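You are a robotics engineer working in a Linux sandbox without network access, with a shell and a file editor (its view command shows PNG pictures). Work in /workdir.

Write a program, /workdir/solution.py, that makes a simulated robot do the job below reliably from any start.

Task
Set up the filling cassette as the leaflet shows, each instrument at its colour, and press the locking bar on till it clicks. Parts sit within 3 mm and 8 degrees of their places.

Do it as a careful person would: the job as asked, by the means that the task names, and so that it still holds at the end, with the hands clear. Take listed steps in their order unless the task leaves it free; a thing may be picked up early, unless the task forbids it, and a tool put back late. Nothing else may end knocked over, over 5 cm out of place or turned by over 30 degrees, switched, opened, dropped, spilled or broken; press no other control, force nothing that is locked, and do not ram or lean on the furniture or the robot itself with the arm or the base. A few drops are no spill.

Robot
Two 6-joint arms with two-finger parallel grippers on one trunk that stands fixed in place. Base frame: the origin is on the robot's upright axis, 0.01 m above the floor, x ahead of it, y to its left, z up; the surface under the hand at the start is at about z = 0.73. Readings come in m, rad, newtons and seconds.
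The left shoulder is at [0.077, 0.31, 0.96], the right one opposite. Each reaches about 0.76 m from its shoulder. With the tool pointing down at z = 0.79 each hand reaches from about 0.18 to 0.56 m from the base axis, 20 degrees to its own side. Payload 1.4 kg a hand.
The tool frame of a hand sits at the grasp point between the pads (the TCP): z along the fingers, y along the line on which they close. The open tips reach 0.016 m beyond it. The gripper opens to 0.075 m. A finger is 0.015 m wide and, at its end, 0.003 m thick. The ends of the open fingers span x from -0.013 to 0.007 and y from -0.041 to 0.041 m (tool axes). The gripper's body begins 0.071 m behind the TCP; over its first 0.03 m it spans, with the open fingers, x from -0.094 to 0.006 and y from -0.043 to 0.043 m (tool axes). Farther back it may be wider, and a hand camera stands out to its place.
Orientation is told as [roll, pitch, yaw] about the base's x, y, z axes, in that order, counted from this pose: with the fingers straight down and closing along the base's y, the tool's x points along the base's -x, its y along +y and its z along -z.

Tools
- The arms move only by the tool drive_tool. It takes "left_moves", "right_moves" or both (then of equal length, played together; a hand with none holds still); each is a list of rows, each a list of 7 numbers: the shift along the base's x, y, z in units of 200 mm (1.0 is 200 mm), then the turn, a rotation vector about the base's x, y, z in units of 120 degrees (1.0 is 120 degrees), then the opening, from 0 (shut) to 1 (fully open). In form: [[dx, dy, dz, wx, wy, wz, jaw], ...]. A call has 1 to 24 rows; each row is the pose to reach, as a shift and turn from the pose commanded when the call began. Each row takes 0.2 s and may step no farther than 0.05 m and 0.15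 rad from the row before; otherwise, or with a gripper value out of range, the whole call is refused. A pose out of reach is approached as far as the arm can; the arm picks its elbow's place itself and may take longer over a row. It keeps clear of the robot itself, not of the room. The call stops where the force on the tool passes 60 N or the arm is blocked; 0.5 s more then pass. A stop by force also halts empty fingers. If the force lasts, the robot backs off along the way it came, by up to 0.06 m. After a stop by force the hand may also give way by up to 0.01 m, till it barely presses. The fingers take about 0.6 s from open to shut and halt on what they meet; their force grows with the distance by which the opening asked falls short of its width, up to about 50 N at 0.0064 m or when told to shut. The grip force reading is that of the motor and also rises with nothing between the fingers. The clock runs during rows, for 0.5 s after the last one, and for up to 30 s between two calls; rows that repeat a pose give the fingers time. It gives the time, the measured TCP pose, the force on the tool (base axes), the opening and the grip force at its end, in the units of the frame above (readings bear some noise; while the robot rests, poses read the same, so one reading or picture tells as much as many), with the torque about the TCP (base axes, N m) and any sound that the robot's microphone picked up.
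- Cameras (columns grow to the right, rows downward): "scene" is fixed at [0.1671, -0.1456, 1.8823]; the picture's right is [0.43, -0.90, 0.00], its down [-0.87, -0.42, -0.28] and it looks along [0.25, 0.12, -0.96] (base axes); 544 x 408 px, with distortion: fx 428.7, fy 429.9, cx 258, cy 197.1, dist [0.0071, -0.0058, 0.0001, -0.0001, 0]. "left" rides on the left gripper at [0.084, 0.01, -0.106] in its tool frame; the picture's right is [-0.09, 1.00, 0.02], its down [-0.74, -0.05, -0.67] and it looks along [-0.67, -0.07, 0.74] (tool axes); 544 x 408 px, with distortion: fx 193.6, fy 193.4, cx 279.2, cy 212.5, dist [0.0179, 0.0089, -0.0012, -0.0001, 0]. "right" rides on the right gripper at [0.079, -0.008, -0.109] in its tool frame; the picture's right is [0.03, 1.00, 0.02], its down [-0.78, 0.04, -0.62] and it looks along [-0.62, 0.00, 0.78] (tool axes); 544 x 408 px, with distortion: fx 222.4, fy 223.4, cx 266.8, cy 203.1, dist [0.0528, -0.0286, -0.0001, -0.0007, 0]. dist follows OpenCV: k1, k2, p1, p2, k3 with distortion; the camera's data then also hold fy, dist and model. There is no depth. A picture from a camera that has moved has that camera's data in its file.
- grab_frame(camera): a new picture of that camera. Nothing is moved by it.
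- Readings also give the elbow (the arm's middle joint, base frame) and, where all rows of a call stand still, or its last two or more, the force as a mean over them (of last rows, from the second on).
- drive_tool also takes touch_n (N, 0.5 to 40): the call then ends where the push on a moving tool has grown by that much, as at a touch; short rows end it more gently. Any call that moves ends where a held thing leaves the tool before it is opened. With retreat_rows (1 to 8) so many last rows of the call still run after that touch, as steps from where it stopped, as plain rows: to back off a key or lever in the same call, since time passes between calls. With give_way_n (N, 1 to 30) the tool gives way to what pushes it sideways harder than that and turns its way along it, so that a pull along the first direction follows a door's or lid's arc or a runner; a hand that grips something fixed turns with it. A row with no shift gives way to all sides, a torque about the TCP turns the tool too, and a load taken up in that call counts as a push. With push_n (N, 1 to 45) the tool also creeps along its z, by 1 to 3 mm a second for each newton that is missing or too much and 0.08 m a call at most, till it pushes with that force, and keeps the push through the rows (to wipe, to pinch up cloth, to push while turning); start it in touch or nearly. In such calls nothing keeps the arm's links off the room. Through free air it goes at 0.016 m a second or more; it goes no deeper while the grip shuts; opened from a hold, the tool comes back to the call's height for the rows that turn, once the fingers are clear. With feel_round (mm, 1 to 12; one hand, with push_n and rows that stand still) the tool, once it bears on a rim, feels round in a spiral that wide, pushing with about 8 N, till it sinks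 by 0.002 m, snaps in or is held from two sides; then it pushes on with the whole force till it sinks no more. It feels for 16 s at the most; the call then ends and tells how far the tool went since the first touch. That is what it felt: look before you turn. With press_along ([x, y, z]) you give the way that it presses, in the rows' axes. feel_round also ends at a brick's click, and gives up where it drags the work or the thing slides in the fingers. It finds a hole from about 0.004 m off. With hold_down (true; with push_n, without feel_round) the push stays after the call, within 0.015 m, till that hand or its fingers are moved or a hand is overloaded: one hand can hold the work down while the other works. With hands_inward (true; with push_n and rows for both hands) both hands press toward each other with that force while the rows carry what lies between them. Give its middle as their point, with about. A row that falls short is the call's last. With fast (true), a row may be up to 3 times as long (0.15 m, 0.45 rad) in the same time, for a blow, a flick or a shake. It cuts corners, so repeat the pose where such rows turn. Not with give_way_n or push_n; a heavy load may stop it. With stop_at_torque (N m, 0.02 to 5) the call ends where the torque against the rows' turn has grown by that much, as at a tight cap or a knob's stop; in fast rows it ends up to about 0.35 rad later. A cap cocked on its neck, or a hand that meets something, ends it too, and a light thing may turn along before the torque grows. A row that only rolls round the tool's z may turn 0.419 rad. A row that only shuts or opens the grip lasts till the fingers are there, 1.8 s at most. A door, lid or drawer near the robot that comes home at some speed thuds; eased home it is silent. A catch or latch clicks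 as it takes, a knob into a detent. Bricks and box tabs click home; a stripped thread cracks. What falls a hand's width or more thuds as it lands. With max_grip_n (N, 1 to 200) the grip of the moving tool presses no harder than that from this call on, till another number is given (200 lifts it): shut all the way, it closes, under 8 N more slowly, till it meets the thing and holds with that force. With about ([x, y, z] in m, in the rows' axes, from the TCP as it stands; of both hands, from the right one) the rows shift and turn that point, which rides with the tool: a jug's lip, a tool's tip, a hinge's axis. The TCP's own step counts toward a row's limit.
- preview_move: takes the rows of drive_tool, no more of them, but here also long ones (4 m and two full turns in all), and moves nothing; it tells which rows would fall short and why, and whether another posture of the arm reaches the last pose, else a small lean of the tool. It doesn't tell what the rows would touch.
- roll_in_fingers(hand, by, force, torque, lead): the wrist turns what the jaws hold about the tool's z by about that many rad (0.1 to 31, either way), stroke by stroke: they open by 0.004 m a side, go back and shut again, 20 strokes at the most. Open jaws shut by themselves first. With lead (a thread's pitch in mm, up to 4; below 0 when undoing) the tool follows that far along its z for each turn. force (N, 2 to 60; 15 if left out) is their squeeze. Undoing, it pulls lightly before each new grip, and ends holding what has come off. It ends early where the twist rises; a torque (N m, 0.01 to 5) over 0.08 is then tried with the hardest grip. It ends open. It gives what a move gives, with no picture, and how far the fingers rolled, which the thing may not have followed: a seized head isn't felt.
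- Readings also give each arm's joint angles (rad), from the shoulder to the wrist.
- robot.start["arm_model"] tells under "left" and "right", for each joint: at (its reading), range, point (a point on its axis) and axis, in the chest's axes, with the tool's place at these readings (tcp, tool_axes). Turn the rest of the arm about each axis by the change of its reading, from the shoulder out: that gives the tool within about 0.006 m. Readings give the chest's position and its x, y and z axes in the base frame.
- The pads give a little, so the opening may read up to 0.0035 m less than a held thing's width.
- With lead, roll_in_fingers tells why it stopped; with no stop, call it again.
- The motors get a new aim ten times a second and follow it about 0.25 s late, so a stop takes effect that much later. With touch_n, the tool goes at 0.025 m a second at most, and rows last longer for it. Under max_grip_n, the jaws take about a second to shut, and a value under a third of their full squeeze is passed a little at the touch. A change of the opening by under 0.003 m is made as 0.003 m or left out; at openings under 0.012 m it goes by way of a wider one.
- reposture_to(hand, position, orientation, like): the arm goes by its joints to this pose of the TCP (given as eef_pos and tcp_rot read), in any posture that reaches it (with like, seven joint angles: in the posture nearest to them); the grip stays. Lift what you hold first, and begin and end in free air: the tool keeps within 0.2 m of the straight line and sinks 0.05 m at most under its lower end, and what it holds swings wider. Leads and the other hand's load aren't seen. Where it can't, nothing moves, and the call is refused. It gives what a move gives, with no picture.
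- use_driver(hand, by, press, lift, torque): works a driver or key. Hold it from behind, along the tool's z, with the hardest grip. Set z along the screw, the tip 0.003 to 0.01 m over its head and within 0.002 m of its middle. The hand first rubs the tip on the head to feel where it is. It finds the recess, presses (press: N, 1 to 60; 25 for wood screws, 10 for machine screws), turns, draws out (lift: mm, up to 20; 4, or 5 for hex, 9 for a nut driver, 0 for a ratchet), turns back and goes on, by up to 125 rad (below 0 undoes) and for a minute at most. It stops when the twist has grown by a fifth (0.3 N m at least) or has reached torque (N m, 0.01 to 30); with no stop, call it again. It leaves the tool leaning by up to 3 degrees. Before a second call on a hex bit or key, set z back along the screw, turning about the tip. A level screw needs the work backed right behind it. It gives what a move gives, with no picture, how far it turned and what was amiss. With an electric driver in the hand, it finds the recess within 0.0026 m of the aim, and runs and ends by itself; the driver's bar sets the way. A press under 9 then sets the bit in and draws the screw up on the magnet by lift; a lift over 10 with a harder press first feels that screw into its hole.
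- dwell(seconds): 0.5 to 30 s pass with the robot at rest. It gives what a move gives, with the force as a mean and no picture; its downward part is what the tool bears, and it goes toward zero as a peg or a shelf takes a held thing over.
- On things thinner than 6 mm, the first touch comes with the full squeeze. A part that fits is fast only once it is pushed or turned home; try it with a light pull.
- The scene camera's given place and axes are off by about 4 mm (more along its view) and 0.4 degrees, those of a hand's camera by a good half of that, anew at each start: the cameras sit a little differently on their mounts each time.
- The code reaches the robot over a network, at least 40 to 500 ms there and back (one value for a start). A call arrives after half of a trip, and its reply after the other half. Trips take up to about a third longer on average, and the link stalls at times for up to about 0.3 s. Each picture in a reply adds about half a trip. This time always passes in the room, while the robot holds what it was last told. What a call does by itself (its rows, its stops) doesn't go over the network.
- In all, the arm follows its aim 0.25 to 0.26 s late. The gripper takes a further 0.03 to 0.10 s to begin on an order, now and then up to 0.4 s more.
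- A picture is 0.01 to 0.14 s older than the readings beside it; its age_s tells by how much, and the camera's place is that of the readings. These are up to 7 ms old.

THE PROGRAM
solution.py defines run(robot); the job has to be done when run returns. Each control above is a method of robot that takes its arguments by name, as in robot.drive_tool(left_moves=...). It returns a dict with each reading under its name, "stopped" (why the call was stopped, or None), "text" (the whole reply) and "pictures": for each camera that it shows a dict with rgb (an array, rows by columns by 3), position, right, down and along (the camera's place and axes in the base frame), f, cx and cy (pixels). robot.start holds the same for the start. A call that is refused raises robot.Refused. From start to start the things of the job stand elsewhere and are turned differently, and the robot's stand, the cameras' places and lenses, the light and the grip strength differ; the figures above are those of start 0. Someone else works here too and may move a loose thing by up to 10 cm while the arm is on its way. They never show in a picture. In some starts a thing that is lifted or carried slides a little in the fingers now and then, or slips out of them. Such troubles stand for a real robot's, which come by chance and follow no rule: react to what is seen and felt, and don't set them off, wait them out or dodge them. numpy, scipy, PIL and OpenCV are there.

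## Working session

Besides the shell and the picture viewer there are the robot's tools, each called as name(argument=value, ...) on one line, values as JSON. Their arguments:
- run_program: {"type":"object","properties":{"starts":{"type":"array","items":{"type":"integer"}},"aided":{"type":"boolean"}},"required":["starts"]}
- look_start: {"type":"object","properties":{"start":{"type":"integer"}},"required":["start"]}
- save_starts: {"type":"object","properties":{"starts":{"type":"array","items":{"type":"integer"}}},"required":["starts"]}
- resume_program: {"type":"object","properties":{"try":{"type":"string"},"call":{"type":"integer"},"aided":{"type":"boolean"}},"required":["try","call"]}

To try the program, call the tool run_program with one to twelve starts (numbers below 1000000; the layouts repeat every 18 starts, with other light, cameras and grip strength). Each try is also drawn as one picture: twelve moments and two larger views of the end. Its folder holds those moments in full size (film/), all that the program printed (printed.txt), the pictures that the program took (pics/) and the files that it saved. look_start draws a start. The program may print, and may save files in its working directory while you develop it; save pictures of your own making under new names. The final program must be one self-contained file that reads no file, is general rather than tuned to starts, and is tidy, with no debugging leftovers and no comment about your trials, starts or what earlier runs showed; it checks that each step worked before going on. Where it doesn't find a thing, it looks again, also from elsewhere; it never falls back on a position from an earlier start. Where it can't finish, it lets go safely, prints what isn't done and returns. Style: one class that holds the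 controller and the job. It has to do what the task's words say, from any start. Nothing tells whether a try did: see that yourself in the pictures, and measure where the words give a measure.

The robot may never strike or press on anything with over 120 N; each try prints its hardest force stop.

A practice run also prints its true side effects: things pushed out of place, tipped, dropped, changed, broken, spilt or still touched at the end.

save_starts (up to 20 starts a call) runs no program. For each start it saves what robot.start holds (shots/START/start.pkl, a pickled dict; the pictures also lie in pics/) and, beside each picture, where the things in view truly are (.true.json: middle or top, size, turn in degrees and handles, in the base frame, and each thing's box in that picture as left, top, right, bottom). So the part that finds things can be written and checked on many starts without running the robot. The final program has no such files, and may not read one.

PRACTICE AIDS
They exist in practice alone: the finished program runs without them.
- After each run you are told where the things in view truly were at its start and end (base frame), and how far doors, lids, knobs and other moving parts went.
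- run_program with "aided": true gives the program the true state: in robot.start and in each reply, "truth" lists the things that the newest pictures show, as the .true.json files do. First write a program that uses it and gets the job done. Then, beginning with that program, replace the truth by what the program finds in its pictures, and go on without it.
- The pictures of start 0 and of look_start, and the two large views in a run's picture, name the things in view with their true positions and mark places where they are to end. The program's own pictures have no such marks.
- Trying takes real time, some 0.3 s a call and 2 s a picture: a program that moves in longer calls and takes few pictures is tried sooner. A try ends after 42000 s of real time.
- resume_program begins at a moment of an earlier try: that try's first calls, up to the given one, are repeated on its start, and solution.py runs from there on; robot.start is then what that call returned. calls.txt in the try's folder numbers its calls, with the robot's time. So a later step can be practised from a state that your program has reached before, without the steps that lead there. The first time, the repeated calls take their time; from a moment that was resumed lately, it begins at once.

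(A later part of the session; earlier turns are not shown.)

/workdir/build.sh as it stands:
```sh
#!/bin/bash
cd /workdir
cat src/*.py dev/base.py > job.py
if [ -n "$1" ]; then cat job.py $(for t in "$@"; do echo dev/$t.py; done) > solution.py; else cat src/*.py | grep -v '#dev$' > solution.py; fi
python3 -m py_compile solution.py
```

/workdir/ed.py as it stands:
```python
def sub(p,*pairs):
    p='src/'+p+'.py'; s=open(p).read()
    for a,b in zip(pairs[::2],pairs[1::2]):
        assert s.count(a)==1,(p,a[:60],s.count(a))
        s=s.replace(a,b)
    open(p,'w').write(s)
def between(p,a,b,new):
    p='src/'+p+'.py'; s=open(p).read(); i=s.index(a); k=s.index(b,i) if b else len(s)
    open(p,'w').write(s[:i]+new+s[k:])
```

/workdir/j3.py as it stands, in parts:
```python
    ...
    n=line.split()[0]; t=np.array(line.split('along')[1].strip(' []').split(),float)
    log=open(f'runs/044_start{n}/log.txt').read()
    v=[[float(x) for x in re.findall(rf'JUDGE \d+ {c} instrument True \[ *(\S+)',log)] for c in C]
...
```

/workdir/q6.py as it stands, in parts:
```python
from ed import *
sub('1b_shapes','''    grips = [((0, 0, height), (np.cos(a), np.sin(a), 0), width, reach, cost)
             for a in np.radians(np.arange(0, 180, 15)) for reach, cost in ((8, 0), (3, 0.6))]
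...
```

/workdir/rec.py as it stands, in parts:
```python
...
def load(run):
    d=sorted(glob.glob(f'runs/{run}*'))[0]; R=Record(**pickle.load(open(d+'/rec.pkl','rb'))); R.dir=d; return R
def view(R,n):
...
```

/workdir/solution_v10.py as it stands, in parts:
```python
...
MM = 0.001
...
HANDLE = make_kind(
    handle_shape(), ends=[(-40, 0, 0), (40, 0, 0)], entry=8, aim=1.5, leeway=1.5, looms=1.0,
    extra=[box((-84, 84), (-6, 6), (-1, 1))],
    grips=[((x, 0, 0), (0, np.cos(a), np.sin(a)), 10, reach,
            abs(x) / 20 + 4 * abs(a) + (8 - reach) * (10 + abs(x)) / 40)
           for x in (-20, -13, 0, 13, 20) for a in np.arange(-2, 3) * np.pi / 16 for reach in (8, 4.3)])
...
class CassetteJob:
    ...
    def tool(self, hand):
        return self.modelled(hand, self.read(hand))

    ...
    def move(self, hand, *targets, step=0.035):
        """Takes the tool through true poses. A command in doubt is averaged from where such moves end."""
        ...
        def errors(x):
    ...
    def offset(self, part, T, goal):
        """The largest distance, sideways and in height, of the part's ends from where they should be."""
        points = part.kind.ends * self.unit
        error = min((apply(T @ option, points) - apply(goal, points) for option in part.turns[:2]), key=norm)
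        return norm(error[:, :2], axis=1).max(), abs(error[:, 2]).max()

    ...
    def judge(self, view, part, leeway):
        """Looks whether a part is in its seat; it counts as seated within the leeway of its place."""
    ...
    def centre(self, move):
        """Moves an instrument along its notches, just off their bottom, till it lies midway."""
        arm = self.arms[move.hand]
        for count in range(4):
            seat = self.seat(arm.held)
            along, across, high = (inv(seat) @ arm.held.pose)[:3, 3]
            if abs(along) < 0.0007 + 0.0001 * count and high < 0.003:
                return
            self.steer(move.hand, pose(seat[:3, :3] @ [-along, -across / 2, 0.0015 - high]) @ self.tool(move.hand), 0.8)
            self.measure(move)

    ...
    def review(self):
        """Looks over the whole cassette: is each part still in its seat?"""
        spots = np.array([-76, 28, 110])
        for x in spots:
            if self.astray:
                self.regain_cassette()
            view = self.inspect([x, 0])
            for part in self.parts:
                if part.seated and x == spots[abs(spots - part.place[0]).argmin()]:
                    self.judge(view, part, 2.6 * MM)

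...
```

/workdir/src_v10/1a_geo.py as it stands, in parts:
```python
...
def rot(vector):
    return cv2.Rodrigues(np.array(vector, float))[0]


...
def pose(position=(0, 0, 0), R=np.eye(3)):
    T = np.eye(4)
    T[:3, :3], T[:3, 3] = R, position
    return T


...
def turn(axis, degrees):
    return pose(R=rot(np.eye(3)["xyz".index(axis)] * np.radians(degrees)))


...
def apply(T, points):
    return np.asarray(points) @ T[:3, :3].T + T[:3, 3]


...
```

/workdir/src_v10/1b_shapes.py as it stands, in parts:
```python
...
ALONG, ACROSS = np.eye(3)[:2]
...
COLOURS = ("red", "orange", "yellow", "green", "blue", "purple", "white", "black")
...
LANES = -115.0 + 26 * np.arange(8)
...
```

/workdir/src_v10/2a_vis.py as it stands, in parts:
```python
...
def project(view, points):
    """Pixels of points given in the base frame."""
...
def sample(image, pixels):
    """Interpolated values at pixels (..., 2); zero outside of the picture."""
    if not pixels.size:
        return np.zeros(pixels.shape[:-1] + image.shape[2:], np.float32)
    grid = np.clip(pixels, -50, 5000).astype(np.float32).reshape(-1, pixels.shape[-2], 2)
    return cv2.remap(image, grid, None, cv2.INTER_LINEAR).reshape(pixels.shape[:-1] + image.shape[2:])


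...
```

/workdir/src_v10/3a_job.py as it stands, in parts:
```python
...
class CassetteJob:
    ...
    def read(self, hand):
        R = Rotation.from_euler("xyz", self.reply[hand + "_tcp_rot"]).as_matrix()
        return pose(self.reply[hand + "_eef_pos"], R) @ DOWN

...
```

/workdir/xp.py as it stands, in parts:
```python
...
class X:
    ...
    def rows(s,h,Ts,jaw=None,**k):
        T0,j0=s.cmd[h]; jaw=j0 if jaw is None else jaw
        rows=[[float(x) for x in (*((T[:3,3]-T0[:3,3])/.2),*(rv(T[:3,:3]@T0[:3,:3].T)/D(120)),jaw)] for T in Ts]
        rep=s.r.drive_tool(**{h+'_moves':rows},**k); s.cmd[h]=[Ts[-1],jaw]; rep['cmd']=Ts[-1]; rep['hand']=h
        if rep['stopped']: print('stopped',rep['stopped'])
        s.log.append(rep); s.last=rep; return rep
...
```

```bash
cd /workdir && head -c 500 $(ls shots/0/pics/*scene.true.json | head -1); echo; cat rec.py | head -40; cat > j4.py <<'EOF'
import os,re,sys,pickle,glob; os.environ['OFFLINE']='1'
from job import *
out=[]
for d in sorted(glob.glob('runs/044_*')):
    R=pickle.load(open(d+'/rec.pkl','rb')); u=R['unit']; log_=open(d+'/log.txt').read()
    for n,c,ok,v in re.findall(r'JUDGE (\d+) (\w+) instrument (\w+) \[([^\]]*)\]',log_):
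        n=int(n); v=np.array(v.split(),float)*1e-3; w=R['shots'][n]
        nxt=R['shots'][min(k for k in R['shots'] if k>n)]
        T=nxt.cassette@pose(np.array([LANES[COLOURS.index(c)],0,14.7])*u)@turn('z',90)@pose(v)
        rgb=w.rgb.astype(np.float32)*w.balance
        eye=apply(inv(T),w.camera[:3,3]); e=eye*[0,1,1]
        xs=np.arange(18,34,.5); res=[]
        for side in (-1,1):
            P=np.array([rot(ALONG*a)@e*5/norm(e)+np.outer(xs,side*ALONG) for a in (-.5,0,.5)])
            s=np.log(sample(rgb,project(w,apply(T,P*u)))+25).mean(0)
            sig=s.mean(1)*(1 if c=='black' else -1) if c in('black','white') else s[:,s.mean(0).argmin()]-s[:,s.mean(0).argmax()]
            z=((sig-sig.mean())*np.exp(2j*np.pi*xs*side/4)).mean(); res+=[np.angle(z)*2/np.pi,abs(z)]
        out.append((d[14:],n,c,v[0]*1e3,*res,*(eye*1e3)))
A=np.array([o[3:] for o in out]); print(len(A),'phase sd',A[:,1].std(),A[:,3].std())
for o in out:
    z=o[5]*np.exp(1j*o[4]*np.pi/2)+o[7]*np.exp(1j*o[6]*np.pi/2)
    if abs(np.angle(z))*2/np.pi>.6 or (o[0]=='83' and o[2] in('red','orange')) or (o[0]=='102' and o[2]in('purple','orange')): print(o[:3],'along %.1f  ph %.1f (%.3f) %.1f (%.3f) eye %.0f %.0f %.0f'%o[3:])
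pickle.dump(out,open('j4.pkl','wb'))
EOF
python3 j4.py
```

```text
{"time_s": 0.0, "things": [{"name": "filling cassette", "centre": [0.468, -0.162, 0.749], "size": [0.301, 0.197, 0.037], "yaw": 98.0, "tilt": 0, "foot_top_z": [0.73, 0.767], "box": [247, 169, 335, 264]}, {"name": "silicone rail", "centre": [0.468, -0.479, 0.747], "size": [0.216, 0.012, 0.021], "yaw": 89.0, "tilt": 0, "foot_top_z": [0.736, 0.757], "box": [381, 249, 461, 291]}, {"name": "silicone rail", "centre": [0.501, -0.474, 0.747], "size": [0.216, 0.012, 0.021], "yaw": 93.0, "tilt": 0, "foot_
import os,sys; os.environ['OFFLINE']='1'
from job import *
import pickle,glob,time
from tomo import stack
np.set_printoptions(precision=1,suppress=True,linewidth=200)
def load(run):
    d=sorted(glob.glob(f'runs/{run}*'))[0]; R=Record(**pickle.load(open(d+'/rec.pkl','rb'))); R.dir=d; return R
def view(R,n):
    v=copy.copy(R.shots[n]); v.rgb=v.rgb.astype(np.float32)*(1 if v.balance is None else v.balance); v.free=np.unpackbits(v.free).reshape(408,544).astype(np.float32); v.maps={}; return v
def state(R,n):
    v=view(R,n); j=CassetteJob.__new__(CassetteJob); j.unit=R.unit; j.table=R.table; j.vacated=[]; j.slack=0; j.cassette=v.cassette; j.parts=make_parts(); j.arms=copy.deepcopy(R.arms); j.robot=Record(n=n); j.chance=np.random.default_rng(0)
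    for p,(T,s) in zip(j.parts,v.parts): p.pose,p.seated=T,s
    if v.held: a=j.arms[v.name]; a.held=j.parts[v.held[0]]; a.hold=v.held[1]
    return j,v
def thing(v,name):
    L=[t for t in v.truth if t['name'].startswith(name)]; return L[0] if L else None
def pic(v,marks=(),k=1.5,crop=(0,0,544,240)):
    x0,y0,x1,y1=crop; im=cv2.resize(np.clip(v.rgb[y0:y1,x0:x1,::-1],0,255).astype(np.uint8),None,fx=k,fy=k,interpolation=cv2.INTER_CUBIC)
    for px,c in marks:
        for p in px: cv2.circle(im,tuple(np.round(((p-[x0,y0]+.5)*k-.5)*8).astype(int).tolist()),5,c,-1,cv2.LINE_AA,3)
    im=np.ascontiguousarray(im[::-1,::-1]); cv2.putText(im,str(v.n),(4,18),0,.6,(0,255,255),2); return im
def sheet(ims,cols=2,name='a'): cv2.imwrite(f'v/{name}.png',stack([ims[i:i+cols] for i in range(0,len(ims),cols)]))
if __name__=='__main__':
    R=load(sys.argv[1]); ns=[min(R.shots,key=lambda m:abs(m-int(n))) for n in sys.argv[2:]]; big=len(ns)<=6
    sheet([pic(view(R,n),k=1.5 if big else 1) for n in ns],2 if big else 3)
274 phase sd 0.37758258326036137 0.5869470269102367
('101', 227, 'yellow') along 2.0  ph 1.9 (0.027) 0.0 (0.011) eye 105 2 160
('102', 168, 'orange') along 1.2  ph 0.0 (0.022) -0.1 (0.031) eye 1 89 164
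('102', 298, 'purple') along 1.3  ph 0.4 (0.007) 0.6 (0.025) eye 63 118 116
('102', 422, 'black') along -0.6  ph 0.6 (0.003) 0.9 (0.036) eye 149 20 111
('102', 549, 'orange') along 1.6  ph -0.0 (0.031) -0.1 (0.037) eye 8 77 160
('102', 551, 'purple') along 2.4  ph -0.2 (0.017) -0.1 (0.021) eye 15 125 122
('108', 498, 'red') along 0.8  ph 1.0 (0.018) 0.9 (0.063) eye 94 -50 168
('112', 189, 'yellow') along 0.4  ph -1.7 (0.021) -1.7 (0.024) eye -148 6 121
('112', 211, 'green') along -0.2  ph 0.6 (0.009) -1.5 (0.002) eye -147 6 120
('112', 471, 'yellow') along 0.3  ph -1.6 (0.017) -1.5 (0.009) eye -149 -5 123
('120', 464, 'yellow') along -0.7  ph -1.8 (0.004) 0.0 (0.003) eye 20 104 164
('132', 199, 'green') along -1.8  ph 0.6 (0.013) 2.0 (0.001) eye -130 -9 128
('132', 237, 'blue') along -1.5  ph 0.6 (0.025) 0.5 (0.003) eye -138 20 122
('150', 162, 'yellow') along 0.9  ph 0.1 (0.019) -1.9 (0.028) eye -117 26 142
('150', 391, 'yellow') along 1.0  ph -0.1 (0.016) -1.9 (0.024) eye -118 39 143
('83', 134, 'red') along 1.3  ph 0.2 (0.028) 0.4 (0.039) eye 15 -148 120
('83', 182, 'orange') along 2.0  ph -0.2 (0.018) 0.1 (0.028) eye 13 -123 144
('83', 184, 'orange') along 1.8  ph -0.2 (0.001) 0.0 (0.017) eye 129 3 132
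('83', 197, 'orange') along 2.0  ph -0.1 (0.020) 0.2 (0.025) eye 12 -125 146
('83', 199, 'orange') along 0.0  ph 0.8 (0.008) 1.3 (0.018) eye 99 -17 166
('83', 211, 'orange') along 1.6  ph -0.0 (0.014) 0.2 (0.029) eye 12 -128 145
('83', 239, 'yellow') along 2.5  ph 1.6 (0.005) -0.1 (0.002) eye 108 4 160
('83', 506, 'red') along 1.0  ph 0.0 (0.015) 0.4 (0.025) eye 13 -165 143
('83', 506, 'orange') along 1.7  ph -0.1 (0.013) 0.3 (0.018) eye 12 -140 143
```

```bash
cd /workdir && cat > j5.py <<'EOF'
import os,re,sys,pickle,glob; os.environ['OFFLINE']='1'
from job import *
allr=[];pairs=[]
for d in sorted(glob.glob('runs/044_*')):
    R=pickle.load(open(d+'/rec.pkl','rb')); u=R['unit']; rows={'left':[],'right':[]}; prev=None
    for blk in open(d+'/log.txt').read().split('PLAN ')[1:]:
        h=re.match(r'\d+ (\w+) instrument (\w+)',blk)
        if not h: continue
        J=re.findall(rf'JUDGE (\d+) {h[1]} instrument (\w+) \[([^\]]*)\]',blk); E=re.findall(r'error (\d+) \[([^\]]*)\]',blk)
        if not J or not E: continue
        n=int(E[-1][0]); e=np.array(E[-1][1].split(),float); J=[x for x in J if int(x[0])>n]
        if not J: continue
        a=float(J[0][2].split()[0]); w=R['shots'][n]; nxt=R['shots'][min(k for k in R['shots'] if k>n)]
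        S=nxt.cassette@pose(np.array([LANES[COLOURS.index(h[1])],0,14.7])*u)@turn('z',90)
        P=nxt.parts[2+COLOURS.index(h[1])][0]; held=(inv(S)@P)[:3,3]*1e3; s=np.sign(apply(inv(S),w.camera[:3,3])[0])
        rows[h[2]].append((held[0]*s,(a-held[0])*s,held[2])); allr.append(rows[h[2]][-1])
        if prev and prev[0]==h[1]: pairs.append((prev[1],a))
        prev=(h[1],a)
    print(d[14:],*[f'{k} {np.array(v)[:,1]}' for k,v in rows.items() if v])
A=np.array(allr); print(A.mean(0).round(2).tolist(),A.std(0).round(2).tolist(),np.corrcoef(A.T)[1].round(2).tolist()); print(pairs)
EOF
python3 j5.py
```

```text
100 left [-1.3 -0.4  0.2 -0.7  2.8] right [ 0.3 -0.1 -0.8  1.5]
101 left [ 0.3  0.5 -0.9  2.   0.5] right [1.2 1.7 2.  0.5 1.8 1.7]
102 left [ 1.7  0.5  1.4  1.4  1.1  1.3  4.7 -4.   0.7] right [0.3 0.9 1.8 1.9 0.2]
108 left [ 1.8 -0.8  3.5] right [ 1.4  0.   0.8  1.5 -0.3  2.4  0.4 -0.3]
112 left [ 0.2 -0.1 -0.2  0.6  0.9  1.5 -0.8  4.6] right [1.8 1.5 1.4]
114 left [ 0.3  0.3 -0.2  1.5  1.5  1.6  0.4  4.4] right [-0.3 -0.1]
119 left [-0.5  0.5  0.9 -0.9  1.3] right [ 1.   1.7  2.   1.3 -0.6  1.3]
120 left [-0.2 -0.2  0.5  1.3  0.9  0.6  4.4  0.2] right [1.  0.3]
132 left [ 2.2  0.3  0.3 -0.4  2.4  1.9  1.6  0.9  0.3] right [0.7 0.4]
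150 left [-0.2  0.4 -0.   0.7  1.2  1.4  0.2  2.1] right [1.4]
500010 left [ 2.  -0.2 -0.9 -0.7  1.2  2.1  3.   1.   0.7] right [1. 1.]
83 left [ 0.2  0.   0.3 -1.1  1.6] right [0.7 2.3 1.5 2.  0.6]
[-0.06, 0.87, 0.33] [0.5, 1.21, 0.89] [-0.09, 1.0, -0.35]
[(-2.8, 0.9), (2.1, 1.1), (1.9, 1.2), (-2.3, -0.9), (1.8, -0.4), (1.6, -2.2), (-2.2, -2.2), (-2.2, 0.7), (4.4, -3.3), (-3.3, 1.1), (2.0, 0.0), (3.1, -0.2), (4.1, 0.2), (-4.7, -2.5), (-2.5, -2.0), (-2.0, -0.9), (-2.1, 0.4), (-3.3, -0.6), (1.6, 1.3), (1.7, 0.1), (1.5, 1.0), (1.7, -0.3), (4.7, 0.1), (-1.9, -0.6), (-1.8, -0.6), (-2.4, -1.1), (-1.6, -1.1), (1.5, 1.5), (-1.9, -1.4), (-2.6, -0.3), (2.0, 2.0), (2.4, 0.8)]
```

```bash
cd /workdir && python3 - <<'EOF'
from ed import *
sub('1b_shapes','aim=1.5, leeway=1.5, looms=1.0','aim=1.5, leeway=1.2, looms=1.0')
sub('3c_job',
'''        """Moves an instrument along its notches, just off their bottom, till it lies midway."""
        arm = self.arms[move.hand]
''','''        """Moves an instrument along its notches, just off their bottom, till it will come to lie midway."""
        arm = self.arms[move.hand]
        toward_camera = pose(0.7 * self.tool(move.hand)[:3, 0] * [MM, MM, 0])
''',
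'(inv(seat) @ arm.held.pose)[:3, 3]','(inv(seat) @ toward_camera @ arm.held.pose)[:3, 3]',
'self.judge(view, part, 2.6 * MM)','self.judge(view, part, (1.7 if part.kind is HANDLE else 2.6) * MM)')
EOF
./build.sh full; diff -r src src_v10 | grep -c '^<'
```

```text
5
```

run_program(starts=[102,116,138,137,136,126,168,130,135,121,124,128])

```text
start 102: the program ran to its end; ended at 987 s after 600 calls; force stops 0; side effects: none; picture: runs/046_start102/film.png
truly, at the start (base frame, m): filling cassette middle [0.524, -0.045, 0.758], turned 11.0 degrees; silicone rail middle [0.473, -0.393, 0.757], turned -81.0 degrees; silicone rail middle [0.524, -0.37, 0.757], turned 84.0 degrees; red mirror middle [0.511, 0.163, 0.761], turned -95.0 degrees; orange explorer middle [0.518, 0.244, 0.761], turned -95.0 degrees; yellow pocket probe middle [0.507, 0.11, 0.761], turned -95.0 degrees; green excavator middle [0.522, 0.296, 0.761], turned -95.0 degrees; blue plugger middle [0.516, 0.217, 0.761], turned -95.0 degrees; purple burnisher middle [0.509, 0.137, 0.761], turned -95.0 degrees; white liner applicator middle [0.52, 0.27, 0.761], turned -95.0 degrees; black composite paddle middle [0.514, 0.19, 0.761], turned -95.0 degrees; red bur stand middle [0.613, -0.296, 0.765], turned -54.0 degrees; liner cup middle [0.62, -0.412, 0.761], turned -109.0 degrees; pellet holder middle [0.593, -0.477, 0.764], turned -145.0 degrees; locking bar middle [0.56, -0.371, 0.757], turned 87.0 degrees; cream fittings tray middle [0.546, -0.383, 0.747], turned -93.0 degrees
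truly, at the end (base frame, m): filling cassette middle [0.523, -0.045, 0.758], turned 11.0 degrees; silicone rail middle [0.508, -0.086, 0.756], turned 11.0 degrees; silicone rail middle [0.494, -0.013, 0.756], turned -169.0 degrees; red mirror middle [0.419, -0.065, 0.761], turned 10.0 degrees; orange explorer middle [0.442, -0.059, 0.761], turned -169.0 degrees; yellow pocket probe middle [0.466, -0.056, 0.761], turned -169.0 degrees; green excavator middle [0.489, -0.05, 0.761], turned -169.0 degrees; blue plugger middle [0.513, -0.046, 0.761], turned -170.0 degrees; purple burnisher middle [0.536, -0.041, 0.761], turned -170.0 degrees; white liner applicator middle [0.56, -0.037, 0.761], turned -170.0 degrees; black composite paddle middle [0.584, -0.034, 0.761], turned -170.0 degrees; red bur stand middle [0.62, 0.024, 0.765], turned 10.0 degrees; liner cup middle [0.63, -0.028, 0.76], turned -67.0 degrees; pellet holder middle [0.64, -0.08, 0.763], turned -106.0 degrees; locking bar middle [0.502, -0.049, 0.775], turned -169.0 degrees; cream fittings tray middle [0.546, -0.383, 0.747], turned -93.0 degrees
The cassette is set up, and the locking bar has clicked.
real 1183 s, 600 calls, 180 pictures, not seated: []

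start 116: the program ran to its end; ended at 658 s after 405 calls; force stops 0; side effects: none; picture: runs/046_start116/film.png
truly, at the start (base frame, m): filling cassette middle [0.441, -0.083, 0.749], turned -84.0 degrees; silicone rail middle [0.374, -0.419, 0.747], turned -94.0 degrees; silicone rail middle [0.437, -0.398, 0.747], turned 82.0 degrees; red mirror middle [0.397, 0.192, 0.753], turned -79.0 degrees; orange explorer middle [0.38, 0.281, 0.753], turned -79.0 degrees; yellow pocket probe middle [0.41, 0.131, 0.753], turned -79.0 degrees; green excavator middle [0.368, 0.342, 0.753], turned -79.0 degrees; blue plugger middle [0.386, 0.251, 0.753], turned -79.0 degrees; purple burnisher middle [0.404, 0.162, 0.753], turned -79.0 degrees; white liner applicator middle [0.374, 0.311, 0.753], turned -79.0 degrees; black composite paddle middle [0.392, 0.221, 0.753], turned -79.0 degrees; red bur stand middle [0.53, -0.35, 0.757], turned 116.0 degrees; liner cup middle [0.519, -0.409, 0.751], turned -52.0 degrees; pellet holder middle [0.531, -0.476, 0.755], turned -56.0 degrees; locking bar middle [0.471, -0.411, 0.747], turned 84.0 degrees; grey drying tray middle [0.389, 0.236, 0.744], turned -79.0 degrees
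truly, at the end (base frame, m): filling cassette middle [0.441, -0.083, 0.749], turned -84.0 degrees; silicone rail middle [0.396, -0.062, 0.748], turned -84.0 degrees; silicone rail middle [0.48, -0.053, 0.748], turned 96.0 degrees; red mirror middle [0.427, 0.038, 0.753], turned -84.0 degrees; orange explorer middle [0.431, 0.01, 0.753], turned -84.0 degrees; yellow pocket probe middle [0.433, -0.017, 0.753], turned -84.0 degrees; green excavator middle [0.437, -0.043, 0.753], turned -84.0 degrees; blue plugger middle [0.44, -0.071, 0.753], turned -84.0 degrees; purple burnisher middle [0.443, -0.098, 0.753], turned -84.0 degrees; white liner applicator middle [0.446, -0.126, 0.753], turned -84.0 degrees; black composite paddle middle [0.448, -0.153, 0.753], turned -84.0 degrees; red bur stand middle [0.511, -0.2, 0.757], turned -84.0 degrees; liner cup middle [0.451, -0.206, 0.752], turned 25.0 degrees; pellet holder middle [0.391, -0.212, 0.756], turned 9.0 degrees; locking bar middle [0.438, -0.058, 0.769], turned 96.0 degrees; cream fittings tray middle [0.454, -0.409, 0.736], turned -96.0 degrees
The cassette is set up, and the locking bar has clicked.
real 852 s, 405 calls, 132 pictures, not seated: []

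start 138: the program ran to its end; ended at 1051 s after 503 calls; force stops 0; side effects: none; picture: runs/046_start138/film.png
truly, at the start (base frame, m): filling cassette middle [0.524, -0.044, 0.758], turned 11.0 degrees; silicone rail middle [0.473, -0.393, 0.757], turned -81.0 degrees; silicone rail middle [0.524, -0.37, 0.757], turned 84.0 degrees; red mirror middle [0.511, 0.163, 0.761], turned -94.0 degrees; orange explorer middle [0.518, 0.244, 0.761], turned -94.0 degrees; yellow pocket probe middle [0.507, 0.111, 0.761], turned -94.0 degrees; green excavator middle [0.522, 0.297, 0.761], turned -94.0 degrees; blue plugger middle [0.516, 0.217, 0.761], turned -94.0 degrees; purple burnisher middle [0.509, 0.137, 0.761], turned -94.0 degrees; white liner applicator middle [0.52, 0.27, 0.761], turned -94.0 degrees; black composite paddle middle [0.513, 0.19, 0.761], turned -94.0 degrees; red bur stand middle [0.613, -0.296, 0.765], turned -54.0 degrees; liner cup middle [0.62, -0.412, 0.761], turned -109.0 degrees; pellet holder middle [0.593, -0.477, 0.764], turned -145.0 degrees; locking bar middle [0.561, -0.371, 0.757], turned 87.0 degrees; cream fittings tray middle [0.546, -0.382, 0.747], turned -93.0 degrees
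truly, at the end (base frame, m): filling cassette middle [0.526, -0.043, 0.758], turned 11.0 degrees; silicone rail middle [0.511, -0.084, 0.756], turned 11.0 degrees; silicone rail middle [0.497, -0.011, 0.756], turned -169.0 degrees; red mirror middle [0.422, -0.064, 0.761], turned 11.0 degrees; orange explorer middle [0.445, -0.059, 0.761], turned -169.0 degrees; yellow pocket probe middle [0.469, -0.054, 0.761], turned -169.0 degrees; green excavator middle [0.492, -0.05, 0.761], turned -169.0 degrees; blue plugger middle [0.516, -0.045, 0.761], turned -169.0 degrees; purple burnisher middle [0.54, -0.039, 0.761], turned -169.0 degrees; white liner applicator middle [0.563, -0.035, 0.761], turned -169.0 degrees; black composite paddle middle [0.587, -0.032, 0.761], turned -169.0 degrees; red bur stand middle [0.622, 0.027, 0.765], turned 11.0 degrees; liner cup middle [0.633, -0.026, 0.76], turned -67.0 degrees; pellet holder middle [0.643, -0.077, 0.763], turned -104.0 degrees; locking bar middle [0.504, -0.048, 0.775], turned -169.0 degrees; cream fittings tray middle [0.546, -0.382, 0.747], turned -93.0 degrees
The cassette is set up, and the locking bar has clicked.
real 1203 s, 503 calls, 163 pictures, not seated: []

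start 137: the program ran to its end; ended at 1007 s after 522 calls; force stops 0; side effects: none; picture: runs/046_start137/film.png
truly, at the start (base frame, m): filling cassette middle [0.479, -0.121, 0.749], turned 178.0 degrees; silicone rail middle [0.424, -0.468, 0.748], turned 92.0 degrees; silicone rail middle [0.478, -0.438, 0.748], turned 90.0 degrees; red mirror middle [0.495, 0.144, 0.752], turned -76.0 degrees; orange explorer middle [0.475, 0.226, 0.752], turned -76.0 degrees; yellow pocket probe middle [0.51, 0.09, 0.752], turned -76.0 degrees; green excavator middle [0.462, 0.28, 0.752], turned -76.0 degrees; blue plugger middle [0.482, 0.199, 0.752], turned -76.0 degrees; purple burnisher middle [0.503, 0.117, 0.752], turned -76.0 degrees; white liner applicator middle [0.469, 0.252, 0.752], turned -76.0 degrees; black composite paddle middle [0.489, 0.171, 0.752], turned -76.0 degrees; red bur stand middle [0.556, -0.377, 0.757], turned -91.0 degrees; liner cup middle [0.572, -0.449, 0.752], turned 16.0 degrees; pellet holder middle [0.552, -0.531, 0.755], turned 173.0 degrees; locking bar middle [0.51, -0.464, 0.748], turned 89.0 degrees; grey drying tray middle [0.486, 0.185, 0.745], turned -76.0 degrees
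truly, at the end (base frame, m): filling cassette middle [0.479, -0.121, 0.749], turned 178.0 degrees; silicone rail middle [0.504, -0.084, 0.748], turned 178.0 degrees; silicone rail middle [0.501, -0.161, 0.748], turned 178.0 degrees; red mirror middle [0.59, -0.125, 0.752], turned 178.0 degrees; orange explorer middle [0.565, -0.126, 0.752], turned 178.0 degrees; yellow pocket probe middle [0.54, -0.125, 0.752], turned -2.0 degrees; green excavator middle [0.515, -0.123, 0.752], turned 178.0 degrees; blue plugger middle [0.49, -0.122, 0.752], turned 178.0 degrees; purple burnisher middle [0.465, -0.12, 0.752], turned 178.0 degrees; white liner applicator middle [0.44, -0.12, 0.752], turned 178.0 degrees; black composite paddle middle [0.415, -0.119, 0.752], turned 178.0 degrees; red bur stand middle [0.365, -0.17, 0.756], turned -2.0 degrees; liner cup middle [0.368, -0.113, 0.752], turned 58.0 degrees; pellet holder middle [0.369, -0.059, 0.755], turned -134.0 degrees; locking bar middle [0.502, -0.122, 0.768], turned 178.0 degrees; cream fittings tray middle [0.498, -0.454, 0.738], turned -94.0 degrees
The cassette is set up, and the locking bar has clicked.
real 1164 s, 522 calls, 161 pictures, not seated: []

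start 136: the program ran to its end; ended at 897 s after 516 calls; force stops 0; side effects: none; picture: runs/046_start136/film.png
truly, at the start (base frame, m): filling cassette middle [0.506, -0.07, 0.756], turned 155.0 degrees; silicone rail middle [0.428, -0.379, 0.754], turned 80.0 degrees; silicone rail middle [0.468, -0.395, 0.754], turned 83.0 degrees; red mirror middle [0.517, 0.193, 0.759], turned -87.0 degrees; orange explorer middle [0.512, 0.28, 0.759], turned -87.0 degrees; yellow pocket probe middle [0.521, 0.135, 0.759], turned -87.0 degrees; green excavator middle [0.509, 0.338, 0.759], turned -87.0 degrees; blue plugger middle [0.514, 0.251, 0.759], turned -87.0 degrees; purple burnisher middle [0.519, 0.165, 0.759], turned -87.0 degrees; white liner applicator middle [0.511, 0.308, 0.759], turned -87.0 degrees; black composite paddle middle [0.516, 0.221, 0.759], turned -87.0 degrees; red bur stand middle [0.571, -0.355, 0.763], turned -131.0 degrees; liner cup middle [0.569, -0.42, 0.758], turned 60.0 degrees; pellet holder middle [0.563, -0.521, 0.762], turned 31.0 degrees; locking bar middle [0.511, -0.407, 0.754], turned 87.0 degrees; cream fittings tray middle [0.496, -0.406, 0.744], turned -93.0 degrees
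truly, at the end (base frame, m): filling cassette middle [0.506, -0.07, 0.756], turned 155.0 degrees; silicone rail middle [0.544, -0.044, 0.754], turned 155.0 degrees; silicone rail middle [0.51, -0.116, 0.754], turned 155.0 degrees; red mirror middle [0.61, -0.118, 0.759], turned 155.0 degrees; orange explorer middle [0.586, -0.108, 0.759], turned -25.0 degrees; yellow pocket probe middle [0.562, -0.097, 0.759], turned -25.0 degrees; green excavator middle [0.538, -0.086, 0.759], turned 155.0 degrees; blue plugger middle [0.515, -0.075, 0.759], turned 155.0 degrees; purple burnisher middle [0.492, -0.063, 0.759], turned 155.0 degrees; white liner applicator middle [0.469, -0.052, 0.759], turned 155.0 degrees; black composite paddle middle [0.446, -0.041, 0.759], turned 155.0 degrees; red bur stand middle [0.377, -0.07, 0.763], turned 155.0 degrees; liner cup middle [0.402, -0.018, 0.758], turned 80.0 degrees; pellet holder middle [0.426, 0.034, 0.762], turned 81.0 degrees; locking bar middle [0.528, -0.08, 0.775], turned 155.0 degrees; cream fittings tray middle [0.496, -0.406, 0.744], turned -93.0 degrees
The cassette is set up, and the locking bar has clicked.
real 1079 s, 516 calls, 160 pictures, not seated: []

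start 126: the program ran to its end; ended at 967 s after 545 calls; force stops 0; side effects: none; picture: runs/046_start126/film.png
truly, at the start (base frame, m): filling cassette middle [0.468, -0.162, 0.749], turned 98.0 degrees; silicone rail middle [0.468, -0.479, 0.747], turned 89.0 degrees; silicone rail middle [0.501, -0.474, 0.747], turned 93.0 degrees; red mirror middle [0.487, 0.116, 0.752], turned -84.0 degrees; orange explorer middle [0.478, 0.206, 0.752], turned -84.0 degrees; yellow pocket probe middle [0.493, 0.056, 0.752], turned -84.0 degrees; green excavator middle [0.471, 0.266, 0.752], turned -84.0 degrees; blue plugger middle [0.481, 0.176, 0.752], turned -84.0 degrees; purple burnisher middle [0.49, 0.086, 0.752], turned -84.0 degrees; white liner applicator middle [0.475, 0.235, 0.752], turned -84.0 degrees; black composite paddle middle [0.484, 0.145, 0.752], turned -84.0 degrees; red bur stand middle [0.608, -0.372, 0.756], turned 10.0 degrees; liner cup middle [0.587, -0.458, 0.751], turned -168.0 degrees; pellet holder middle [0.626, -0.559, 0.754], turned -9.0 degrees; locking bar middle [0.546, -0.482, 0.747], turned 99.0 degrees; grey drying tray middle [0.482, 0.161, 0.744], turned -84.0 degrees
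truly, at the end (base frame, m): filling cassette middle [0.468, -0.162, 0.749], turned 98.0 degrees; silicone rail middle [0.513, -0.181, 0.747], turned 98.0 degrees; silicone rail middle [0.43, -0.192, 0.747], turned 98.0 degrees; red mirror middle [0.484, -0.28, 0.752], turned 98.0 degrees; orange explorer middle [0.481, -0.253, 0.752], turned -82.0 degrees; yellow pocket probe middle [0.476, -0.227, 0.752], turned -82.0 degrees; green excavator middle [0.474, -0.199, 0.752], turned -82.0 degrees; blue plugger middle [0.469, -0.173, 0.752], turned -82.0 degrees; purple burnisher middle [0.465, -0.147, 0.752], turned -82.0 degrees; white liner applicator middle [0.464, -0.12, 0.752], turned -82.0 degrees; black composite paddle middle [0.459, -0.093, 0.752], turned -82.0 degrees; red bur stand middle [0.395, -0.049, 0.756], turned 98.0 degrees; liner cup middle [0.455, -0.041, 0.751], turned -74.0 degrees; pellet holder middle [0.514, -0.032, 0.755], turned 73.0 degrees; locking bar middle [0.471, -0.186, 0.768], turned 98.0 degrees; cream fittings tray middle [0.531, -0.472, 0.736], turned -87.0 degrees
The cassette is set up, and the locking bar has clicked.
real 1155 s, 545 calls, 174 pictures, not seated: []

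start 168: the program ran to its end; ended at 1155 s after 674 calls; force stops 0; side effects: none; picture: runs/046_start168/film.png
truly, at the start (base frame, m): filling cassette middle [0.527, -0.026, 0.761], turned -83.0 degrees; silicone rail middle [0.463, -0.393, 0.759], turned 100.0 degrees; silicone rail middle [0.494, -0.381, 0.759], turned 98.0 degrees; red mirror middle [0.5, 0.244, 0.764], turned -92.0 degrees; orange explorer middle [0.504, 0.335, 0.764], turned -92.0 degrees; yellow pocket probe middle [0.498, 0.184, 0.764], turned -92.0 degrees; green excavator middle [0.506, 0.395, 0.764], turned -92.0 degrees; blue plugger middle [0.503, 0.305, 0.764], turned -92.0 degrees; purple burnisher middle [0.505, 0.364, 0.764], turned 88.0 degrees; white liner applicator middle [0.499, 0.214, 0.764], turned 88.0 degrees; black composite paddle middle [0.501, 0.274, 0.764], turned -92.0 degrees; red bur stand middle [0.582, -0.289, 0.768], turned 151.0 degrees; liner cup middle [0.591, -0.36, 0.763], turned -59.0 degrees; pellet holder middle [0.616, -0.434, 0.767], turned 88.0 degrees; locking bar middle [0.54, -0.352, 0.759], turned 103.0 degrees; cream fittings tray middle [0.525, -0.366, 0.748], turned -73.0 degrees
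truly, at the end (base frame, m): filling cassette middle [0.528, -0.026, 0.761], turned -83.0 degrees; silicone rail middle [0.483, -0.006, 0.759], turned 96.0 degrees; silicone rail middle [0.566, 0.004, 0.759], turned 96.0 degrees; red mirror middle [0.515, 0.093, 0.764], turned -84.0 degrees; orange explorer middle [0.518, 0.066, 0.764], turned -83.0 degrees; yellow pocket probe middle [0.521, 0.039, 0.764], turned -84.0 degrees; green excavator middle [0.523, 0.012, 0.764], turned -84.0 degrees; blue plugger middle [0.528, -0.015, 0.764], turned -84.0 degrees; purple burnisher middle [0.531, -0.041, 0.764], turned 97.0 degrees; white liner applicator middle [0.533, -0.068, 0.764], turned 96.0 degrees; black composite paddle middle [0.535, -0.095, 0.764], turned -84.0 degrees; red bur stand middle [0.599, -0.14, 0.768], turned 96.0 degrees; liner cup middle [0.539, -0.147, 0.763], turned 7.0 degrees; pellet holder middle [0.48, -0.153, 0.767], turned 155.0 degrees; locking bar middle [0.525, -0.001, 0.78], turned 97.0 degrees; cream fittings tray middle [0.525, -0.366, 0.748], turned -73.0 degrees
The cassette is set up, and the locking bar has clicked.
real 1361 s, 674 calls, 213 pictures, not seated: []

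start 130: the program ran to its end; ended at 842 s after 454 calls; force stops 0; side effects: none; picture: runs/046_start130/film.png
truly, at the start (base frame, m): filling cassette middle [0.505, -0.053, 0.76], turned -94.0 degrees; silicone rail middle [0.497, -0.378, 0.759], turned 106.0 degrees; silicone rail middle [0.534, -0.392, 0.759], turned -76.0 degrees; red mirror middle [0.51, 0.2, 0.763], turned -98.0 degrees; orange explorer middle [0.522, 0.283, 0.763], turned -98.0 degrees; yellow pocket probe middle [0.503, 0.145, 0.763], turned -98.0 degrees; green excavator middle [0.529, 0.337, 0.763], turned -98.0 degrees; blue plugger middle [0.518, 0.255, 0.763], turned -98.0 degrees; purple burnisher middle [0.514, 0.227, 0.763], turned 82.0 degrees; white liner applicator middle [0.526, 0.31, 0.763], turned -98.0 degrees; black composite paddle middle [0.507, 0.172, 0.763], turned 82.0 degrees; red bur stand middle [0.589, -0.282, 0.768], turned 37.0 degrees; liner cup middle [0.612, -0.35, 0.763], turned -16.0 degrees; pellet holder middle [0.66, -0.398, 0.766], turned -108.0 degrees; locking bar middle [0.574, -0.369, 0.759], turned 109.0 degrees; cream fittings tray middle [0.563, -0.367, 0.749], turned -73.0 degrees
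truly, at the end (base frame, m): filling cassette middle [0.505, -0.053, 0.76], turned -94.0 degrees; silicone rail middle [0.546, -0.032, 0.759], turned 86.0 degrees; silicone rail middle [0.469, -0.027, 0.759], turned -94.0 degrees; red mirror middle [0.512, 0.058, 0.763], turned -94.0 degrees; orange explorer middle [0.511, 0.033, 0.763], turned -93.0 degrees; yellow pocket probe middle [0.51, 0.008, 0.763], turned -93.0 degrees; green excavator middle [0.507, -0.017, 0.763], turned -93.0 degrees; blue plugger middle [0.506, -0.042, 0.763], turned -93.0 degrees; purple burnisher middle [0.504, -0.067, 0.763], turned 87.0 degrees; white liner applicator middle [0.503, -0.092, 0.763], turned -93.0 degrees; black composite paddle middle [0.501, -0.116, 0.763], turned 87.0 degrees; red bur stand middle [0.551, -0.168, 0.767], turned 86.0 degrees; liner cup middle [0.495, -0.165, 0.763], turned 57.0 degrees; pellet holder middle [0.44, -0.161, 0.766], turned -52.0 degrees; locking bar middle [0.507, -0.03, 0.779], turned 86.0 degrees; cream fittings tray middle [0.563, -0.367, 0.749], turned -73.0 degrees
The cassette is set up, and the locking bar has clicked.
real 1013 s, 454 calls, 148 pictures, not seated: []

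start 135: the program ran to its end; ended at 867 s after 494 calls; force stops 0; side effects: none; picture: runs/046_start135/film.png
truly, at the start (base frame, m): filling cassette middle [0.494, -0.132, 0.753], turned -95.0 degrees; silicone rail middle [0.435, -0.427, 0.752], turned 90.0 degrees; silicone rail middle [0.49, -0.421, 0.752], turned 87.0 degrees; red mirror middle [0.498, 0.126, 0.756], turned -87.0 degrees; orange explorer middle [0.492, 0.266, 0.756], turned -87.0 degrees; yellow pocket probe middle [0.502, 0.07, 0.756], turned -87.0 degrees; green excavator middle [0.495, 0.21, 0.756], turned -87.0 degrees; blue plugger middle [0.496, 0.182, 0.756], turned -87.0 degrees; purple burnisher middle [0.5, 0.098, 0.756], turned -87.0 degrees; white liner applicator middle [0.493, 0.237, 0.756], turned -87.0 degrees; black composite paddle middle [0.498, 0.153, 0.756], turned -87.0 degrees; red bur stand middle [0.594, -0.361, 0.761], turned 99.0 degrees; liner cup middle [0.596, -0.449, 0.756], turned 13.0 degrees; pellet holder middle [0.57, -0.399, 0.759], turned 164.0 degrees; locking bar middle [0.523, -0.413, 0.752], turned -95.0 degrees; grey drying tray middle [0.497, 0.167, 0.749], turned -87.0 degrees
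truly, at the end (base frame, m): filling cassette middle [0.494, -0.132, 0.753], turned -95.0 degrees; silicone rail middle [0.457, -0.106, 0.752], turned 85.0 degrees; silicone rail middle [0.535, -0.113, 0.752], turned 85.0 degrees; red mirror middle [0.504, -0.022, 0.756], turned -95.0 degrees; orange explorer middle [0.502, -0.047, 0.756], turned -95.0 degrees; yellow pocket probe middle [0.5, -0.072, 0.756], turned -95.0 degrees; green excavator middle [0.497, -0.097, 0.756], turned -95.0 degrees; blue plugger middle [0.495, -0.122, 0.756], turned -95.0 degrees; purple burnisher middle [0.492, -0.147, 0.756], turned -95.0 degrees; white liner applicator middle [0.489, -0.172, 0.756], turned -95.0 degrees; black composite paddle middle [0.487, -0.197, 0.756], turned -95.0 degrees; red bur stand middle [0.537, -0.25, 0.76], turned 85.0 degrees; liner cup middle [0.481, -0.244, 0.755], turned 82.0 degrees; pellet holder middle [0.425, -0.24, 0.759], turned 174.0 degrees; locking bar middle [0.496, -0.109, 0.772], turned -95.0 degrees; cream fittings tray middle [0.516, -0.423, 0.742], turned -93.0 degrees
The cassette is set up, and the locking bar has clicked.
real 1036 s, 494 calls, 160 pictures, not seated: []

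start 121: the program ran to its end; ended at 965 s after 589 calls; force stops 0; side effects: none; picture: runs/046_start121/film.png
truly, at the start (base frame, m): filling cassette middle [0.456, -0.171, 0.75], turned -96.0 degrees; silicone rail middle [0.369, -0.463, 0.748], turned 81.0 degrees; silicone rail middle [0.42, -0.495, 0.748], turned 93.0 degrees; red mirror middle [0.459, 0.107, 0.753], turned -89.0 degrees; orange explorer middle [0.457, 0.195, 0.753], turned -89.0 degrees; yellow pocket probe middle [0.461, 0.049, 0.753], turned -89.0 degrees; green excavator middle [0.456, 0.253, 0.753], turned -89.0 degrees; blue plugger middle [0.458, 0.166, 0.753], turned -89.0 degrees; purple burnisher middle [0.46, 0.078, 0.753], turned -89.0 degrees; white liner applicator middle [0.456, 0.224, 0.753], turned -89.0 degrees; black composite paddle middle [0.459, 0.136, 0.753], turned -89.0 degrees; red bur stand middle [0.503, -0.401, 0.757], turned 92.0 degrees; liner cup middle [0.533, -0.474, 0.752], turned -78.0 degrees; pellet holder middle [0.51, -0.536, 0.756], turned -170.0 degrees; locking bar middle [0.469, -0.476, 0.748], turned 97.0 degrees; cream fittings tray middle [0.442, -0.482, 0.738], turned -89.0 degrees
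truly, at the end (base frame, m): filling cassette middle [0.456, -0.171, 0.75], turned -96.0 degrees; silicone rail middle [0.419, -0.142, 0.748], turned 84.0 degrees; silicone rail middle [0.499, -0.151, 0.748], turned 84.0 degrees; red mirror middle [0.47, -0.055, 0.753], turned -96.0 degrees; orange explorer middle [0.466, -0.081, 0.753], turned -96.0 degrees; yellow pocket probe middle [0.464, -0.107, 0.753], turned -96.0 degrees; green excavator middle [0.461, -0.134, 0.753], turned -96.0 degrees; blue plugger middle [0.456, -0.16, 0.753], turned -96.0 degrees; purple burnisher middle [0.456, -0.185, 0.753], turned -96.0 degrees; white liner applicator middle [0.452, -0.212, 0.753], turned -96.0 degrees; black composite paddle middle [0.45, -0.238, 0.753], turned -96.0 degrees; red bur stand middle [0.499, -0.295, 0.757], turned -96.0 degrees; liner cup middle [0.441, -0.288, 0.752], turned -9.0 degrees; pellet holder middle [0.383, -0.282, 0.756], turned -100.0 degrees; locking bar middle [0.459, -0.147, 0.769], turned 84.0 degrees; cream fittings tray middle [0.442, -0.482, 0.738], turned -89.0 degrees
The cassette is set up, and the locking bar has clicked.
real 1189 s, 589 calls, 186 pictures, not seated: []

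start 124: the program ran to its end; ended at 875 s after 473 calls; force stops 0; side effects: none; picture: runs/046_start124/film.png
truly, at the start (base frame, m): filling cassette middle [0.393, -0.106, 0.753], turned -88.0 degrees; silicone rail middle [0.305, -0.424, 0.751], turned 91.0 degrees; silicone rail middle [0.347, -0.399, 0.751], turned 93.0 degrees; red mirror middle [0.378, 0.154, 0.756], turned -91.0 degrees; orange explorer middle [0.382, 0.275, 0.756], turned 89.0 degrees; yellow pocket probe middle [0.377, 0.093, 0.756], turned -91.0 degrees; green excavator middle [0.382, 0.306, 0.756], turned -91.0 degrees; blue plugger middle [0.38, 0.215, 0.756], turned -91.0 degrees; purple burnisher middle [0.378, 0.123, 0.756], turned -91.0 degrees; white liner applicator middle [0.381, 0.246, 0.756], turned 89.0 degrees; black composite paddle middle [0.379, 0.184, 0.756], turned -91.0 degrees; red bur stand middle [0.441, -0.352, 0.76], turned 92.0 degrees; liner cup middle [0.458, -0.422, 0.755], turned -148.0 degrees; pellet holder middle [0.448, -0.476, 0.758], turned 180.0 degrees; locking bar middle [0.396, -0.433, 0.751], turned 94.0 degrees; grey drying tray middle [0.38, 0.199, 0.748], turned -91.0 degrees
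truly, at the end (base frame, m): filling cassette middle [0.393, -0.106, 0.753], turned -88.0 degrees; silicone rail middle [0.35, -0.081, 0.751], turned 92.0 degrees; silicone rail middle [0.435, -0.078, 0.751], turned 92.0 degrees; red mirror middle [0.389, 0.016, 0.756], turned -88.0 degrees; orange explorer middle [0.389, -0.012, 0.756], turned 92.0 degrees; yellow pocket probe middle [0.392, -0.039, 0.756], turned -88.0 degrees; green excavator middle [0.392, -0.066, 0.756], turned -88.0 degrees; blue plugger middle [0.393, -0.093, 0.756], turned -88.0 degrees; purple burnisher middle [0.393, -0.121, 0.756], turned -88.0 degrees; white liner applicator middle [0.394, -0.148, 0.756], turned 92.0 degrees; black composite paddle middle [0.396, -0.176, 0.756], turned -88.0 degrees; red bur stand middle [0.456, -0.227, 0.761], turned -88.0 degrees; liner cup middle [0.394, -0.23, 0.755], turned -70.0 degrees; pellet holder middle [0.334, -0.232, 0.759], turned -102.0 degrees; locking bar middle [0.392, -0.08, 0.773], turned 92.0 degrees; cream fittings tray middle [0.388, -0.42, 0.739], turned -87.0 degrees
The cassette is set up, and the locking bar has clicked.
real 1066 s, 473 calls, 154 pictures, not seated: []

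start 128: the program ran to its end; ended at 904 s after 448 calls; force stops 0; side effects: none; picture: runs/046_start128/film.png
truly, at the start (base frame, m): filling cassette middle [0.469, 0.002, 0.753], turned -80.0 degrees; silicone rail middle [0.466, -0.325, 0.752], turned 108.0 degrees; silicone rail middle [0.507, -0.329, 0.752], turned 116.0 degrees; red mirror middle [0.457, 0.268, 0.756], turned -103.0 degrees; orange explorer middle [0.475, 0.347, 0.756], turned -103.0 degrees; yellow pocket probe middle [0.446, 0.216, 0.756], turned -103.0 degrees; green excavator middle [0.487, 0.399, 0.756], turned -103.0 degrees; blue plugger middle [0.469, 0.321, 0.756], turned -103.0 degrees; purple burnisher middle [0.451, 0.242, 0.756], turned -103.0 degrees; white liner applicator middle [0.481, 0.372, 0.756], turned -103.0 degrees; black composite paddle middle [0.463, 0.294, 0.756], turned -103.0 degrees; red bur stand middle [0.563, -0.217, 0.761], turned -148.0 degrees; liner cup middle [0.566, -0.283, 0.756], turned 128.0 degrees; pellet holder middle [0.605, -0.368, 0.759], turned -99.0 degrees; locking bar middle [0.535, -0.305, 0.752], turned 111.0 degrees; cream fittings tray middle [0.52, -0.311, 0.742], turned -69.0 degrees
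truly, at the end (base frame, m): filling cassette middle [0.469, 0.004, 0.753], turned -81.0 degrees; silicone rail middle [0.428, 0.02, 0.752], turned 99.0 degrees; silicone rail middle [0.502, 0.032, 0.752], turned 99.0 degrees; red mirror middle [0.451, 0.109, 0.756], turned -81.0 degrees; orange explorer middle [0.456, 0.086, 0.756], turned -81.0 degrees; yellow pocket probe middle [0.46, 0.062, 0.756], turned -81.0 degrees; green excavator middle [0.464, 0.038, 0.756], turned -81.0 degrees; blue plugger middle [0.468, 0.014, 0.756], turned -81.0 degrees; purple burnisher middle [0.471, -0.01, 0.756], turned -81.0 degrees; white liner applicator middle [0.476, -0.033, 0.756], turned -80.0 degrees; black composite paddle middle [0.479, -0.057, 0.756], turned -81.0 degrees; red bur stand middle [0.537, -0.094, 0.76], turned -81.0 degrees; liner cup middle [0.484, -0.103, 0.755], turned -151.0 degrees; pellet holder middle [0.432, -0.112, 0.759], turned -21.0 degrees; locking bar middle [0.465, 0.026, 0.771], turned 99.0 degrees; cream fittings tray middle [0.52, -0.311, 0.742], turned -69.0 degrees
The cassette is set up, and the locking bar has clicked.
real 1082 s, 448 calls, 152 pictures, not seated: []
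```

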